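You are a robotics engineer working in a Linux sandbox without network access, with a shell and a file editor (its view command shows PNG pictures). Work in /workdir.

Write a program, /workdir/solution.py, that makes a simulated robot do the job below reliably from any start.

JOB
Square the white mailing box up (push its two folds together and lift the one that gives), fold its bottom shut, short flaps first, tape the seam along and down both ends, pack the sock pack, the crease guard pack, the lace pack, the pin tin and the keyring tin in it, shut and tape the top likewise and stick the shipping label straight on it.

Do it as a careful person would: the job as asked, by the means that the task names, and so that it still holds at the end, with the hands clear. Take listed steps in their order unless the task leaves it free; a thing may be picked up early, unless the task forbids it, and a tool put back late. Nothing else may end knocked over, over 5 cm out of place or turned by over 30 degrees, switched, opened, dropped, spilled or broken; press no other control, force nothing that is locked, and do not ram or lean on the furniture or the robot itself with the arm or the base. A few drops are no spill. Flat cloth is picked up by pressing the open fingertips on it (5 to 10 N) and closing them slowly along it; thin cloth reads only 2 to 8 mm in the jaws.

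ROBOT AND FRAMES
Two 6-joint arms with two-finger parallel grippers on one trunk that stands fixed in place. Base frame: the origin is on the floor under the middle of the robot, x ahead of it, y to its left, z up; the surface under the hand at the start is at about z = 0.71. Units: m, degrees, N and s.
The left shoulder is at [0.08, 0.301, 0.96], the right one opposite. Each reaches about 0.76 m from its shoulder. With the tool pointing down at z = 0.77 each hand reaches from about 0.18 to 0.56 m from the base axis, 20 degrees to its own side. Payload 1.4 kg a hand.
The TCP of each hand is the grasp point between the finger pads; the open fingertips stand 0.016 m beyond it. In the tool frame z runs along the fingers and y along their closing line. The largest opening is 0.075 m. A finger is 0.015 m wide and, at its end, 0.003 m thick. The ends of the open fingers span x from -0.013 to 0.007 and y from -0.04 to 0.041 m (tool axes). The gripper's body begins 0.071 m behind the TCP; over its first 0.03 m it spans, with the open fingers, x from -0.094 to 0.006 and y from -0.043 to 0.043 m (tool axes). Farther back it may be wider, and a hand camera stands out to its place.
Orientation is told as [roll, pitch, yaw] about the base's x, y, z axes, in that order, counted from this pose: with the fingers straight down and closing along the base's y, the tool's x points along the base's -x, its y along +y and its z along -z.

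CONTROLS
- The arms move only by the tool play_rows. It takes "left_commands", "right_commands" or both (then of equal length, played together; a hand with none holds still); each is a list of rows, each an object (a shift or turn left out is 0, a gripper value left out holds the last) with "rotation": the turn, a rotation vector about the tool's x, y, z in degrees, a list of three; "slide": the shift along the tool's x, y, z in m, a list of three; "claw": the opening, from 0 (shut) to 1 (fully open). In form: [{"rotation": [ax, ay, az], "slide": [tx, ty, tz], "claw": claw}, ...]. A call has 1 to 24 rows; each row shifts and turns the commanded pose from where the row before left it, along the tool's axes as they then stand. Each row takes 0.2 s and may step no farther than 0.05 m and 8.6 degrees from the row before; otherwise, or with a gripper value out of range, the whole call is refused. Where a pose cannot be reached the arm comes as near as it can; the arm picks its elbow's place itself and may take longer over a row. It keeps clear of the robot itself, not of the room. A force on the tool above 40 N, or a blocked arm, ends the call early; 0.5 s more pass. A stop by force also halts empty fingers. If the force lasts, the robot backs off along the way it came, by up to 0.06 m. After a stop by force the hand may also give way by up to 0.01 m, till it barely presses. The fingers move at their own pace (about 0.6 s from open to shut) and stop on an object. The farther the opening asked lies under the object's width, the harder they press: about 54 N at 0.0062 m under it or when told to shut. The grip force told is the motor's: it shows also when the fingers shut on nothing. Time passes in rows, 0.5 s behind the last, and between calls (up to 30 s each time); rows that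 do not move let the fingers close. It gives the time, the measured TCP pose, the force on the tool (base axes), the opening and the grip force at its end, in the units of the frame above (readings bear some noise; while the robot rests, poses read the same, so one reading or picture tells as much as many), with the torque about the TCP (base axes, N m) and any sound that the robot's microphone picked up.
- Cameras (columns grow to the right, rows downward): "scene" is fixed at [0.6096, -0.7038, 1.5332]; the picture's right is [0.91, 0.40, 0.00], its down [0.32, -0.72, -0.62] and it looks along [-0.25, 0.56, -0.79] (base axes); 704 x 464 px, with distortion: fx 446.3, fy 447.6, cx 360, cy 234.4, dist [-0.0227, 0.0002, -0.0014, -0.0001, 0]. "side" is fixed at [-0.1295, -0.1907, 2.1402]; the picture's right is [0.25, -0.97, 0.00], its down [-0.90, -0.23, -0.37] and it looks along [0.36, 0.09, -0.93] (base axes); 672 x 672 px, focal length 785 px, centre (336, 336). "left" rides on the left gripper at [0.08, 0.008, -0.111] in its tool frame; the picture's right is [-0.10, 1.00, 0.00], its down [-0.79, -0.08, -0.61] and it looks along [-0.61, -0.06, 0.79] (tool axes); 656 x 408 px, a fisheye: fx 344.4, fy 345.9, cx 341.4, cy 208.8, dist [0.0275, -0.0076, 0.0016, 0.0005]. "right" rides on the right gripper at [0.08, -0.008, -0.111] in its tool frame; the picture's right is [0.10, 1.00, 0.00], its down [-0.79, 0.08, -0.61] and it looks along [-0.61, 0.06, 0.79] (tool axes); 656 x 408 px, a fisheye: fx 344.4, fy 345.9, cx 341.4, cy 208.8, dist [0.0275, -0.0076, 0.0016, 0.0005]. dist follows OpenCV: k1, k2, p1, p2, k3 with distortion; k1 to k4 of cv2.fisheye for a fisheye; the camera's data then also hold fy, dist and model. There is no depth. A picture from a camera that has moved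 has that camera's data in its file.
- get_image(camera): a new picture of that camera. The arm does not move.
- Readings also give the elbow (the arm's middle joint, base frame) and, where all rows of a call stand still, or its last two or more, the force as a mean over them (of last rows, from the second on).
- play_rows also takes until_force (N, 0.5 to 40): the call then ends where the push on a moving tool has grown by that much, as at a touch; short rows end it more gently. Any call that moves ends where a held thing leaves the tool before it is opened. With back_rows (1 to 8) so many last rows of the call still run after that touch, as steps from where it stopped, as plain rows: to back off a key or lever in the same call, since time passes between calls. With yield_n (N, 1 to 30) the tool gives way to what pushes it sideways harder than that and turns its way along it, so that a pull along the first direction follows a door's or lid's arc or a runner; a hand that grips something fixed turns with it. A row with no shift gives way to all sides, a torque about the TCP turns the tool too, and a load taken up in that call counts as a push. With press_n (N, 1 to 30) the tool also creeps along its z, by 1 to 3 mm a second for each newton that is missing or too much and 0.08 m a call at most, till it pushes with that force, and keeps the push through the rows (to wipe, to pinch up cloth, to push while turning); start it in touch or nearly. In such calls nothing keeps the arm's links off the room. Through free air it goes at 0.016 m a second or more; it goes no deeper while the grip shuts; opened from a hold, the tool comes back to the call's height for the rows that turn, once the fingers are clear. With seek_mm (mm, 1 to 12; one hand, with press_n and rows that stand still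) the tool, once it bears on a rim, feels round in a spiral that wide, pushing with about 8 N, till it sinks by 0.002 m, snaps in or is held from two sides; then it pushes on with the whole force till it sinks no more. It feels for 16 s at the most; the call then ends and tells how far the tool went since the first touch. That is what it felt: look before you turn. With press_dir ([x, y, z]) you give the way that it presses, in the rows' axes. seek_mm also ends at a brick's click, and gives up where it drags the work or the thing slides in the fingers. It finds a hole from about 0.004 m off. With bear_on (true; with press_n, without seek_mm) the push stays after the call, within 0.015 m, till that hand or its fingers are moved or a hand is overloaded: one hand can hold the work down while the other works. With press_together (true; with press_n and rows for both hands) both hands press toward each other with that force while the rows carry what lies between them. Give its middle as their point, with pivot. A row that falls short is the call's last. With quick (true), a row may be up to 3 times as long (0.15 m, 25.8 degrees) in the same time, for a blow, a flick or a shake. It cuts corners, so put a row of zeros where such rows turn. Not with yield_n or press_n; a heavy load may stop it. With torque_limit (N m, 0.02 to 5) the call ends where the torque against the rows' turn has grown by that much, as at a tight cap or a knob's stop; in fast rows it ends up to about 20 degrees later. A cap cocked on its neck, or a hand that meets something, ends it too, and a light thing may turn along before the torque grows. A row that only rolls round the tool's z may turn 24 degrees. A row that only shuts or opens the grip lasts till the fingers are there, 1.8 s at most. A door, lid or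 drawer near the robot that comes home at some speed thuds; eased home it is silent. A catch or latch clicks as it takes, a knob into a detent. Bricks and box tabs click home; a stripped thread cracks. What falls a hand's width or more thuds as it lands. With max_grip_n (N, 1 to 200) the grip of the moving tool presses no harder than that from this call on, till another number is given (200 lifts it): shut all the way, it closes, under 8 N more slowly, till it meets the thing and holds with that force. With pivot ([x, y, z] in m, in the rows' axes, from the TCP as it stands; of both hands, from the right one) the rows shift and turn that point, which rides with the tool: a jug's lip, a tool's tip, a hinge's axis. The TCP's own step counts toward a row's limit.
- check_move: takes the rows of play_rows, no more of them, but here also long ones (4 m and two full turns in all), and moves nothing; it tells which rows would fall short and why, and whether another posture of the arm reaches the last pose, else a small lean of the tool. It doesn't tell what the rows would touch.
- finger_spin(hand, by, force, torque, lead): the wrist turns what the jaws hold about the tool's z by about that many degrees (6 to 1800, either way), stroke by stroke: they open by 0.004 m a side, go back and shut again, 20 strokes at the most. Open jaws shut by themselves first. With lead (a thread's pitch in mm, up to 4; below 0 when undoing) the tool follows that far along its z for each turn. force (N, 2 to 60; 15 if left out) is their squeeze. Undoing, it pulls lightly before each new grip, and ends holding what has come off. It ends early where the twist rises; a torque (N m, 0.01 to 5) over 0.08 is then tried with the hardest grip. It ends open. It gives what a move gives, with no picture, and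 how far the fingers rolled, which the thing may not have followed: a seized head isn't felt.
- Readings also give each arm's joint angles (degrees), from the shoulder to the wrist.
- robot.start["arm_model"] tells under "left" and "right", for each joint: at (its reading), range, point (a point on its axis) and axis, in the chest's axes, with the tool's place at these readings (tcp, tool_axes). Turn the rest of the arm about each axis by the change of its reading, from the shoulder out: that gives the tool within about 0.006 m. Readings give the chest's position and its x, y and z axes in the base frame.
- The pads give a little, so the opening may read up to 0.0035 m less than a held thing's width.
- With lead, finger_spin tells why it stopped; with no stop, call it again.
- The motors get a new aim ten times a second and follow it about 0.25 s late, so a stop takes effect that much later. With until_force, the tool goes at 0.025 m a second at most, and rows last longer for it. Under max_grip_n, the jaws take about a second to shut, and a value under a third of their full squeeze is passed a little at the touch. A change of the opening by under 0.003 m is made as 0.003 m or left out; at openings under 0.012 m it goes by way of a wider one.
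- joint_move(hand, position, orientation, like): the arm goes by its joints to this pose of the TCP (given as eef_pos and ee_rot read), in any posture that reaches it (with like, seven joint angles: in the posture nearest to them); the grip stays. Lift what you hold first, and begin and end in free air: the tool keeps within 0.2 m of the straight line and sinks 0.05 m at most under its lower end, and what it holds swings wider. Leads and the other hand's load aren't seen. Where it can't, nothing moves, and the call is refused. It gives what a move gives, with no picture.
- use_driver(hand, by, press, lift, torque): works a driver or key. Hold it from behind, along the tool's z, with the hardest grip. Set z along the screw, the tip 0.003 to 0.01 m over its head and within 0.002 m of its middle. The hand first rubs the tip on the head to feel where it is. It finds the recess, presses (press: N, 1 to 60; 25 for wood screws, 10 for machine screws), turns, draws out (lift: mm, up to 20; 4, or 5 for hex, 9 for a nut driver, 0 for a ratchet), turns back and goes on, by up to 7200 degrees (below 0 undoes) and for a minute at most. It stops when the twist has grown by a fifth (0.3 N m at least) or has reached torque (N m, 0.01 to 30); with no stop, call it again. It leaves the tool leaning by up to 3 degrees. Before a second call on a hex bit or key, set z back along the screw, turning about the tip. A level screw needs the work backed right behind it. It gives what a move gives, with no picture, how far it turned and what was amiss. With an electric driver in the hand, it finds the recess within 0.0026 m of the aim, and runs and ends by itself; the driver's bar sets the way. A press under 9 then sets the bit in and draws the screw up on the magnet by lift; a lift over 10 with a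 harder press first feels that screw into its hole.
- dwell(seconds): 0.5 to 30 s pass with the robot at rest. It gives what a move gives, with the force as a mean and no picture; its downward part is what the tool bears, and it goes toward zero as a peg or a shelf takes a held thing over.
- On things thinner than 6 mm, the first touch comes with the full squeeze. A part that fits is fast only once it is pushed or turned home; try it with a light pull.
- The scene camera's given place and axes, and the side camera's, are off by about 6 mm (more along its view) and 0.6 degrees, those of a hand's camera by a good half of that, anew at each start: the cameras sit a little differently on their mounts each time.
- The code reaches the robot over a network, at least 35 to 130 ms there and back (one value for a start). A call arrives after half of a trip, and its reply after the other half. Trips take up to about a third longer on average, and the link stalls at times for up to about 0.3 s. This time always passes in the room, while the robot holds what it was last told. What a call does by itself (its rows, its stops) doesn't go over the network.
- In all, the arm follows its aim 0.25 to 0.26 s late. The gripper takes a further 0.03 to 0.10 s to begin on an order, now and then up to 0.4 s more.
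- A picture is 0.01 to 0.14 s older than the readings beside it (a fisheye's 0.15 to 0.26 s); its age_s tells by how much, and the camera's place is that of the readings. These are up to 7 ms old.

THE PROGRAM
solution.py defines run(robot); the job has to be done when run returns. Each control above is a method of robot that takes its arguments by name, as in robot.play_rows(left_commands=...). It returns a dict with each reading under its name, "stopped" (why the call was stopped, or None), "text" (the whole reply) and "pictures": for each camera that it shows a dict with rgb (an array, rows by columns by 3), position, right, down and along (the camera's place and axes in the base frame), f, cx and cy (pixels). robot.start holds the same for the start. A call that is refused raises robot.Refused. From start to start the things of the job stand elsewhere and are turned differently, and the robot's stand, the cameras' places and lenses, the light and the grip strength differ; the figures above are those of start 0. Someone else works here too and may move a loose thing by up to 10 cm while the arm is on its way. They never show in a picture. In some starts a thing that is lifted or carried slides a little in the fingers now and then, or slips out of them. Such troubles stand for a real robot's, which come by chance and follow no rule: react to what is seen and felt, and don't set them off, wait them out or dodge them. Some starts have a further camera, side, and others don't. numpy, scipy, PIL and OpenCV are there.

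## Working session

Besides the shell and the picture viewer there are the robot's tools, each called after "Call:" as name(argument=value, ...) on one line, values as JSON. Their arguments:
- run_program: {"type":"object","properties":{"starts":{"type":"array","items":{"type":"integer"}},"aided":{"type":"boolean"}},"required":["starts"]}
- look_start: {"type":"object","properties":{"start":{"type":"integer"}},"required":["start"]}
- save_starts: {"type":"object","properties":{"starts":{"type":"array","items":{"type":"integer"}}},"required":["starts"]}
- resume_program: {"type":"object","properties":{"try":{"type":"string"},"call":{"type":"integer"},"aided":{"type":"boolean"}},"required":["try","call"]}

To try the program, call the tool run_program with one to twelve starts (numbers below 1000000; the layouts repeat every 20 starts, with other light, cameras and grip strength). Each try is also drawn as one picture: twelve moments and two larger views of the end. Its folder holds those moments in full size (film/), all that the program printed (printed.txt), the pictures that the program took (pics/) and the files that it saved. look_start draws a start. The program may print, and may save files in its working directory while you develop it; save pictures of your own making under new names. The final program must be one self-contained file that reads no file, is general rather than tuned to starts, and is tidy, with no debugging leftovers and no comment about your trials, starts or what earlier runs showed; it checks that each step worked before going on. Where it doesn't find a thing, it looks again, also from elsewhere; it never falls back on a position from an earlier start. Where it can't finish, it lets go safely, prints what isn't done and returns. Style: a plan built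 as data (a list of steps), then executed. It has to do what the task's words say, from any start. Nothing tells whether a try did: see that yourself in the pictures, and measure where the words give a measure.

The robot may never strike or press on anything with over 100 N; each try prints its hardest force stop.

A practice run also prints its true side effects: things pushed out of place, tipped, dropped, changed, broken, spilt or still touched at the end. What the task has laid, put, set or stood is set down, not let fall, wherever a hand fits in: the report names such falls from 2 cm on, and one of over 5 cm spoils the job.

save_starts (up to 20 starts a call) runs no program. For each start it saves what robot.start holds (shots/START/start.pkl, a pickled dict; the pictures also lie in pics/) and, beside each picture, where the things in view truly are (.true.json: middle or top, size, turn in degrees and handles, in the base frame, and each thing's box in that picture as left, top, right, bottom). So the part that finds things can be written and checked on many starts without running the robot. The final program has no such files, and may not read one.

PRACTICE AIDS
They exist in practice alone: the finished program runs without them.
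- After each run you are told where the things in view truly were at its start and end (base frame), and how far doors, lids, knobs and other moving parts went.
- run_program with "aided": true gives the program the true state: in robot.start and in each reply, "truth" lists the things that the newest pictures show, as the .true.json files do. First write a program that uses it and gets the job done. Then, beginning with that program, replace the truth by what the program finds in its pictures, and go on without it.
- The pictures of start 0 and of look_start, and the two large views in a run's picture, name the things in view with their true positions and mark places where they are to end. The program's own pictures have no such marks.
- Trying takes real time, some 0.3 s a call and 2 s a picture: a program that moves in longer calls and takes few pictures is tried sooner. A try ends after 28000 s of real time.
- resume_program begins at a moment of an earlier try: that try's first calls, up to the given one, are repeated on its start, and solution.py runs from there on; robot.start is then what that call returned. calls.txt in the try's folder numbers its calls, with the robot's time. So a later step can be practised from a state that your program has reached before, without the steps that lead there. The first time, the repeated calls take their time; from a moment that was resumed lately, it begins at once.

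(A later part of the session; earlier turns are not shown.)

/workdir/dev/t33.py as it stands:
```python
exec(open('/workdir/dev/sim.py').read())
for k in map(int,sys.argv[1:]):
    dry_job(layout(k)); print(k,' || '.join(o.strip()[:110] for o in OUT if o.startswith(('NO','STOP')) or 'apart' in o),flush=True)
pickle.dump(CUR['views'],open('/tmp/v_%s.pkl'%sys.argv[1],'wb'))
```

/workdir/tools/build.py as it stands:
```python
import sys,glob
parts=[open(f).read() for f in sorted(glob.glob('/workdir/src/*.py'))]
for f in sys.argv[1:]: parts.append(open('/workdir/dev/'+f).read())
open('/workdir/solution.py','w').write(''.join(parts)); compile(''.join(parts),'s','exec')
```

```bash
cd /workdir; export MALLOC_TRIM_THRESHOLD_=500000000 MALLOC_MMAP_THRESHOLD_=500000000
(python3 dev/t33.py 12 3 19 > /tmp/o1 2>&1 &) ; python3 dev/t33.py 8 17 5; sleep 10; cat /tmp/o1; cat src/65_tape.py; ls runs | tail -14
```

```text
8 take the tape gun in the left hand: apart -9 || take the tape gun in the right hand: apart -8 || put the tape gun back: apart -6 || take the tape gun in the left hand: apart -9 || take the tape gun in the right hand: apart -8 || put the tape gun back: apart -7
17 take the tape gun in the left hand: apart -7 || take the tape gun in the right hand: apart -8 || put the tape gun back: apart -8 jr 4 || take the tape gun in the left hand: apart -8 || take the tape gun in the right hand: apart -7 || put the tape gun back: apart -5 jr 4
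5 take the tape gun in the left hand: apart -10 || take the tape gun in the right hand: apart -8 || put the tape gun back: apart -5 || take the tape gun in the left hand: apart -10 || take the tape gun in the right hand: apart -6 || put the tape gun back: apart -6
12 take the tape gun in the left hand: apart -10 kr30@0.85 5 || take the tape gun in the right hand: apart -7 || put the tape gun back: apart -8 || take the tape gun in the left hand: apart -8 || take the tape gun in the right hand: apart -8 || put the tape gun back: apart -7
3 take the tape gun in the left hand: apart -10 || take the tape gun in the right hand: apart -8 || put the tape gun back: apart -9 jr 4 || take the tape gun in the left hand: apart -10 || take the tape gun in the right hand: apart -6 || put the tape gun back: apart -8 jr 4
19 take the tape gun in the left hand: apart -11 || take the tape gun in the right hand: apart -8 || put the tape gun back: apart -6 || take the tape gun in the left hand: apart -11 || take the tape gun in the right hand: apart -8 || put the tape gun back: apart -7


# ---------------------------------------------------------------- the tape gun

# The gun's axes: the origin is in the middle of the roll, x points from the handle to the head, z is up when it lies.
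ROLLER, ROLLER_RADIUS = vec(0.105, -0.0608, 0), 0.012
GUN_CENTRE, GUN_WEIGHT = vec(-0.01, -0.012, 0), 4.3
GUN_BALLS = np.array([(0.03 * cos(a), 0.03 * sin(a), 0, 0.03) for a in range(0, 360, 60)] + [(x, -0.028, 0, 0.016) for x in (-0.175, -0.125, -0.08)]
                     + [(0.1, -0.055, z, 0.018) for z in (-0.012, 0.012)] + [(0.07, -0.045, 0, 0.025)])
HANDLE = block_between((-0.19, -0.039, -0.016), (-0.058, -0.017, 0.016))
GUN_SHAPE = Thing([*disc(0.053, 0.048), HANDLE, block_between((-0.076, -0.045, -0.03), (0.1, -0.015, -0.027)), block_between((0.085, -0.073, -0.027), (0.117, -0.035, 0.025))],
                  [HANDLE.edges(), *(pieces(*ring(radius, z)) for radius in (0.037, 0.053) for z in (-0.024, 0.024))], 180,
                  red=np.vstack([ring(0.024, -0.024)[::2], ring(0.024, 0.024)[::2], *(HANDLE.pose(patch(0.13, 0.014, 4) + z * Z) for z in (-0.016, 0.016)),
                                 *(HANDLE.pose(patch(0.13, 0.022, 4) @ rx(90) + y * Y) for y in (-0.0112, 0.0112))]),
                  orange=np.vstack([*(ring(0.045, z) for z in (-0.024, 0.024)), *(ring(0.0535, z)[:14] for z in (-0.016, 0, 0.016))]))
# The gun goes from hand to hand through these holds, each of which leaves room for the next.
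LEFT_TAPING, LIFTING, BY_THE_ROLL, RIGHT_TAPING = range(4)
TAPING = {'left': LEFT_TAPING, 'right': RIGHT_TAPING}


def gun_hold(bench, hold):
    """The hand and its load. Where the gun lies near the robot, the lifting hand leans farther, so that its camera clears the trunk."""
    cramped = np.interp(bench.homes[GUN].p[0], (0.335, 0.375), (1, 0))
    hand, width, grip = [('left', 0.023, Pose((-0.17, -0.028, 0), rx(180) @ ry(56))),
                         ('right', 0.023, Pose((-0.1, -0.028, 0.005 * cramped - 0.002), tool_axes(0, 12 + 5 * cramped, 0))),
                         ('left', 0.051, Pose(0.036 * rz(75) @ X, axes_from(rz(75) @ -X, rz(75) @ Y))),
                         ('right', 0.023, Pose((-0.15, -0.028, 0), ry(40)))][hold]
    return hand, Load(GUN, grip, width, GUN_BALLS, GUN_WEIGHT, GUN_CENTRE, ROLLER)


def grip_gun(bench, gun, hold):
    body, (hand, load) = bench.body, gun_hold(bench, hold)
    body.settle([hand])
    body.move({hand: gun @ load.grip}, step=0.015)
    body.grip([hand], 0)
    note('gripped', hand, body.arms[hand].width, verbose=1) #DEV
    if not load.fills(body.arms[hand]):
        raise Failed(f'the {hand} hand has missed the tape gun')
    bench.load(OTHER[hand], None)
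    bench.load(hand, load)
    bench.gun_hold = hold


def under_platform(gun):
    """How far forward the gun has to go before its handle is clear of the robot's platform."""
    return max(0.372 - gun.p[0], 0)


def take_gun(bench):
    find(bench, GUN)
    gun = bench.things[GUN].pose
    grip = gun @ gun_hold(bench, LIFTING)[1].grip
    bench.travel({'right': grip @ Pose(-0.06 * Z)}, claw=0.05)
    confirm(bench, GUN)
    grip_gun(bench, gun, LIFTING)
    for share, rise in (0.3, 0.01), (1, 0.018), (1, 0.09):
        bench.body.must(bench.body.move({'right': grip.shifted((share * under_platform(gun), 0, rise))}, step=0.012))


def meeting_place(bench, loads):
    """A pose of the gun, in free air, in which it twists little in the jaws of both hands and does not make them lag far behind their commands."""
    blocks = bench.obstacles()

    def poses(rows):
        return Pose(rows[..., :3], rz(rows[..., 3]) @ ry(rows[..., 4]) @ rx(rows[..., 5]))

    def score(rows):
        gun, margins, effort = poses(rows[:, None]), [], 0
        for hand, load in loads.items():
            arm, tool, centre = bench.body.arms[hand], gun @ load.grip, load.grip.inverse()(GUN_CENTRE)
            q = arm.roughly(tool @ Pose([0 * Z, -0.06 * Z]))
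            droop = joint_torques(hand, q, [(centre, -GUN_WEIGHT * Z)]) / STIFFNESS
            lag = np.linalg.norm(forward(hand, q - droop - DEAD_BAND * np.sign(droop)).p - forward(hand, q).p, axis=-1)
            margins += [joint_margin(q) / 20, arm_balls(arm, q, 0.05).clear_of(blocks) / 0.05, (9 - np.linalg.norm(droop, axis=-1)) / 3, (0.072 - lag) / 0.02]
            effort = effort + np.abs(q[:, 1] - arm.goal).max(axis=1) / 1500 + 3 * np.abs(cross(centre, tool.R[:, 0, 2])[:, 1])
        margins.append(Balls(gun(GUN_BALLS[:, :3])[:, None], GUN_BALLS[:, 3]).clear_of(blocks) / 0.05)
        return np.minimum(np.min(np.broadcast_arrays(*margins), axis=(0, 2)), 1) - effort - (rows[:, 2] - 1) / 2

    best, margin = search(score, (0.3, -0.2, 0.93, -180, -60, -180), (0.55, 0.15, 1.2, 180, 90, 180), count=400)
    note('meet', best, margin, verbose=1) #DEV
    return poses(best)


def pass_gun(bench, hold):
    body, giver, (taker, load) = bench.body, bench.holder(GUN), gun_hold(bench, hold)
    bench.retire([taker])
    bench.travel({giver: meeting_place(bench, {giver: bench.loads[giver], taker: load}) @ bench.loads[giver].grip})
    body.settle([giver], 0.003)
    look_at_grip(bench)
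    gun = body.pose(giver) @ bench.loads[giver].grip.inverse()
    bench.travel({taker: gun @ load.grip @ Pose(-0.06 * Z)}, claw=0.075)
    grip_gun(bench, gun, hold)
    body.stay(HANDS, claw={giver: 0.075, taker: 0}, rest=4)
    body.move({giver: body.goal(giver) @ Pose(-0.06 * Z)}, step=0.015)
    bench.keep_hold(taker)
    bench.retire([giver])


def fetch_gun(hold, bench):
    """Only the right hand reaches the gun where it lies."""
    if not bench.holder(GUN):
        take_gun(bench)
    while bench.gun_hold != hold:
        pass_gun(bench, bench.gun_hold + (1 if hold > bench.gun_hold else -1))


def gun_is_held(hold, bench):
    return bench.holder(GUN) and bench.gun_hold == hold


def return_gun(bench):
    body, home = bench.body, bench.homes[GUN].shifted(min(under_platform(bench.homes[GUN]), 0.025) * X)
    fetch_gun(LIFTING, bench)
    grip = (home @ bench.loads['right'].grip).shifted(0.004 * Z)
    bench.travel({'right': grip.shifted((under_platform(home), 0, 0.09))}, rest=2)
    bench.keep_hold('right')
    body.move({'right': grip.shifted((under_platform(home), 0, 0.012))}, step=0.015)
    body.settle(['right'], 0.003)
    body.move({'right': grip}, step=0.004)
    bench.load('right', None)
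    bench.things[GUN] = bench.things[GUN].at(home)
    body.stay(['right'], rest=2)
    body.grip(['right'], 0.05)
    body.move({'right': grip @ Pose(-0.07 * Z)}, step=0.015)


def gun_is_home(bench):
    return not bench.holder(GUN) and is_near(bench.things[GUN].pose, bench.homes[GUN], 0.038, 12)


# Each hand tapes its own half of a seam, from the top down its end: a push on the other end would spin the light box.
# A leg of a stroke: how far the roller is from the box's middle and above its flaps, by what angle the handle goes ahead,
# and the push outward and upward. The roller rounds the edge in the air, where a push would throw it off.
ON_END, ON_TOP = END + ROLLER_RADIUS, ROLLER_RADIUS
STRIP_STARTS = {'left': 0.025, 'right': -0.055}
HALVES = {'left': SEAM > -STRIP_STARTS['right'], 'right': SEAM <= -STRIP_STARTS['right']}
DOWN_THE_END = [(END, ON_TOP + 0.008, 47, 0, 0), (ON_END + 0.012, 0.004, 52, 0, 0), (ON_END + 0.012, -0.014, 57, 0, 0),
                (ON_END, -0.016, 57, -0.5, 0)] + [(ON_END, -depth, 57, -4.8, 0) for depth in (0.018, 0.034, 0.05)]
CUTTING = [(ON_END, -0.052, lead, -3.5, 0) for lead in (49, 42, 36, 31)]


def along_the_top(start):
    stops = between(start, END - 0.012, 0.028)
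    return ([(start, ON_TOP + 0.01, 43, 0, 0), (start, ON_TOP, 43, 0, -0.5)] + [(along, ON_TOP, 44, 0, -6) for along in stops]
            + [(stops[-1], ON_TOP, 45, 0, -0.5)])


def taping(bench, hand, along, up, lead):
    """The pose of the hand that holds the gun so."""
    axes = np.column_stack([-Z, -SIDE[hand] * X, SIDE[hand] * Y]) @ rz(lead)
    return bench.box.pose @ Pose(triple(SIDE[hand] * along, 0, DECK + up), axes) @ Pose(-ROLLER) @ bench.loads[hand].grip


def roll_along(bench, hand, legs, shift, lag):
    """Run the roller through legs, and yield what is heard on each. The other hand, which bears on the box, pushes back.

    The legs' `shift`, in the box's axes, is adapted to steer along the seam and to follow the face on which the roller bears.
    The arm stays above its goal by `lag`, which would weaken a downward push, and under such a push it drifts toward the robot."""
    body, box, arm, other = bench.body, bench.box, bench.body.arms[hand], OTHER[hand]
    hold, bearing = body.goal(other), body.arms[other].push[2] * Z
    for along, up, lead, outward, upward in legs:
        push = vec(SIDE[hand] * outward * (1 + 0.15 * min(bench.attempt, 2)), 0, upward)
        path = straight(body.goal(hand), taping(bench, hand, along, up, lead).shifted(box.pose.R @ (shift + 0.001 * upward * Y - lag * Z)), 0.008, least=4)
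        pushes = stretched([arm.push, box.pose.R @ push], len(path))
        body.must(body.follow({hand: path, other: [hold] * len(path)}, {hand: pushes, other: bearing - pushes * (1, 1, 0)}, rest=1))
        off = box.pose.inverse()(arm.pose(arm.contact)) - (SIDE[hand] * along, 0, DECK + up)
        note('leg', *(np.array([along, up, lead, outward, upward]) * (1000, 1000, 1, 1, 1)).round().astype(int), ((off + (SIDE[hand] * along, 0, up)) * (1000 * SIDE[hand], 1000, 1000)).round().astype(int), (shift * 1000).round().astype(int), body.heard, verbose=1) #DEV
        shift[:] = np.clip(shift - 0.6 * off * Y + 0.7 * (off - shift) * (np.abs(push) > 4), -0.01, 0.01)
        if np.linalg.norm(off) > 0.035:
            raise Failed('the tape gun ran off the box')
        yield body.heard


def hold_corner(bench, hand, gun):
    """The hand bears on its near corner of the box, clear of the gun's way."""
    body, box = bench.body, bench.box
    outward, weight = SIDE[hand] * box.pose.axis(0), -SEAM_FORCE * Z
    spot = partial(touching, box.pose((SIDE[hand] * 0.095, 0.06, DECK)), -Z)
    bearing = spot(bench.posture(hand, spot, [box], leaning(outward, 8, outward), (8, 12, 90), others=gun, push=weight))
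    bench.travel({hand: bearing.shifted(0.04 * Z)}, claw=0)
    confirm(bench, 'box')
    body.settle([hand], 0.003)
    body.move({hand: bearing}, step=0.008)
    body.move({hand: bearing}, {hand: weight}, rest=1)


def tape_half(hand, bench):
    """The left hand's strip comes first and keeps the flaps shut. The right hand's overlaps it. Tipping the blade onto the tape cuts it."""
    body, other, start = bench.body, OTHER[hand], STRIP_STARTS[hand]
    bench.travel({hand: taping(bench, hand, 0.04, 0.07, 51)}, rest=2)
    look_at_grip(bench)
    if hand == 'left':
        press_seam(bench, [other], 0.08, SEAM_FORCE)
        bench.box = bench.box.folded(LONG_SIDES, 90.0)
    else:
        legs = np.transpose(along_the_top(start))[:3]
        hold_corner(bench, other, bench.balls(hand, body.arms[hand].roughly(taping(bench, hand, *legs))))
    bench.travel({hand: taping(bench, hand, start, ON_TOP + 0.03, 43)}, rest=2)
    body.move({hand: taping(bench, hand, start, ON_TOP + 0.012, 43)}, step=0.004, rest=2)
    note('lag', body.arms[hand].miss * 1000, verbose=1) #DEV
    roll, laid = partial(roll_along, bench, hand, shift=np.zeros(3), lag=body.arms[hand].miss[2]), False
    try:
        sounds = list(roll(along_the_top(start) + DOWN_THE_END))
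        laid = 'snap' not in str(sounds[:-2]) and 'rip' in str(sounds[-3:])
    except Failed:
        list(roll(DOWN_THE_END))
    cut = next((leg for leg, sound in zip(CUTTING, roll(CUTTING)) if 'snap' in sound), None)
    list(roll([(*(cut or CUTTING[-1])[:3], 0, 0), (ON_END + 0.03, -0.04, 40, 0, 0)]))
    body.withdraw({other: 0.04 * Z})
    if not (laid and cut):
        raise Failed('the tape was not cut' if laid else 'the tape has not taken all the way')
    bench.box = bench.box.with_bare(bench.box.bare & ~HALVES[hand])


def is_taped(halves, bench):
    return bench.box.is_shut() and not any(bench.box.bare[HALVES[hand]].any() for hand in halves)
089_start198
090_start0
091_start0
092_start201
092_start202
092_start204
092_start207
092_start208
092_start210
092_start212
092_start213
092_start214
092_start216
093_start212
```

```bash
cd /workdir; cp -r src src_094; python3 tools/build.py hooks.py full.py; wc -l solution.py; cat dev/full.py; rm -rf runs/08[5-9]_start*/pics 2>/dev/null; df -h /workdir | tail -1
```

```text
2884 solution.py
def run(robot): play_plan(robot)
/dev/vda        252G  4.3G   77G   6% /
```

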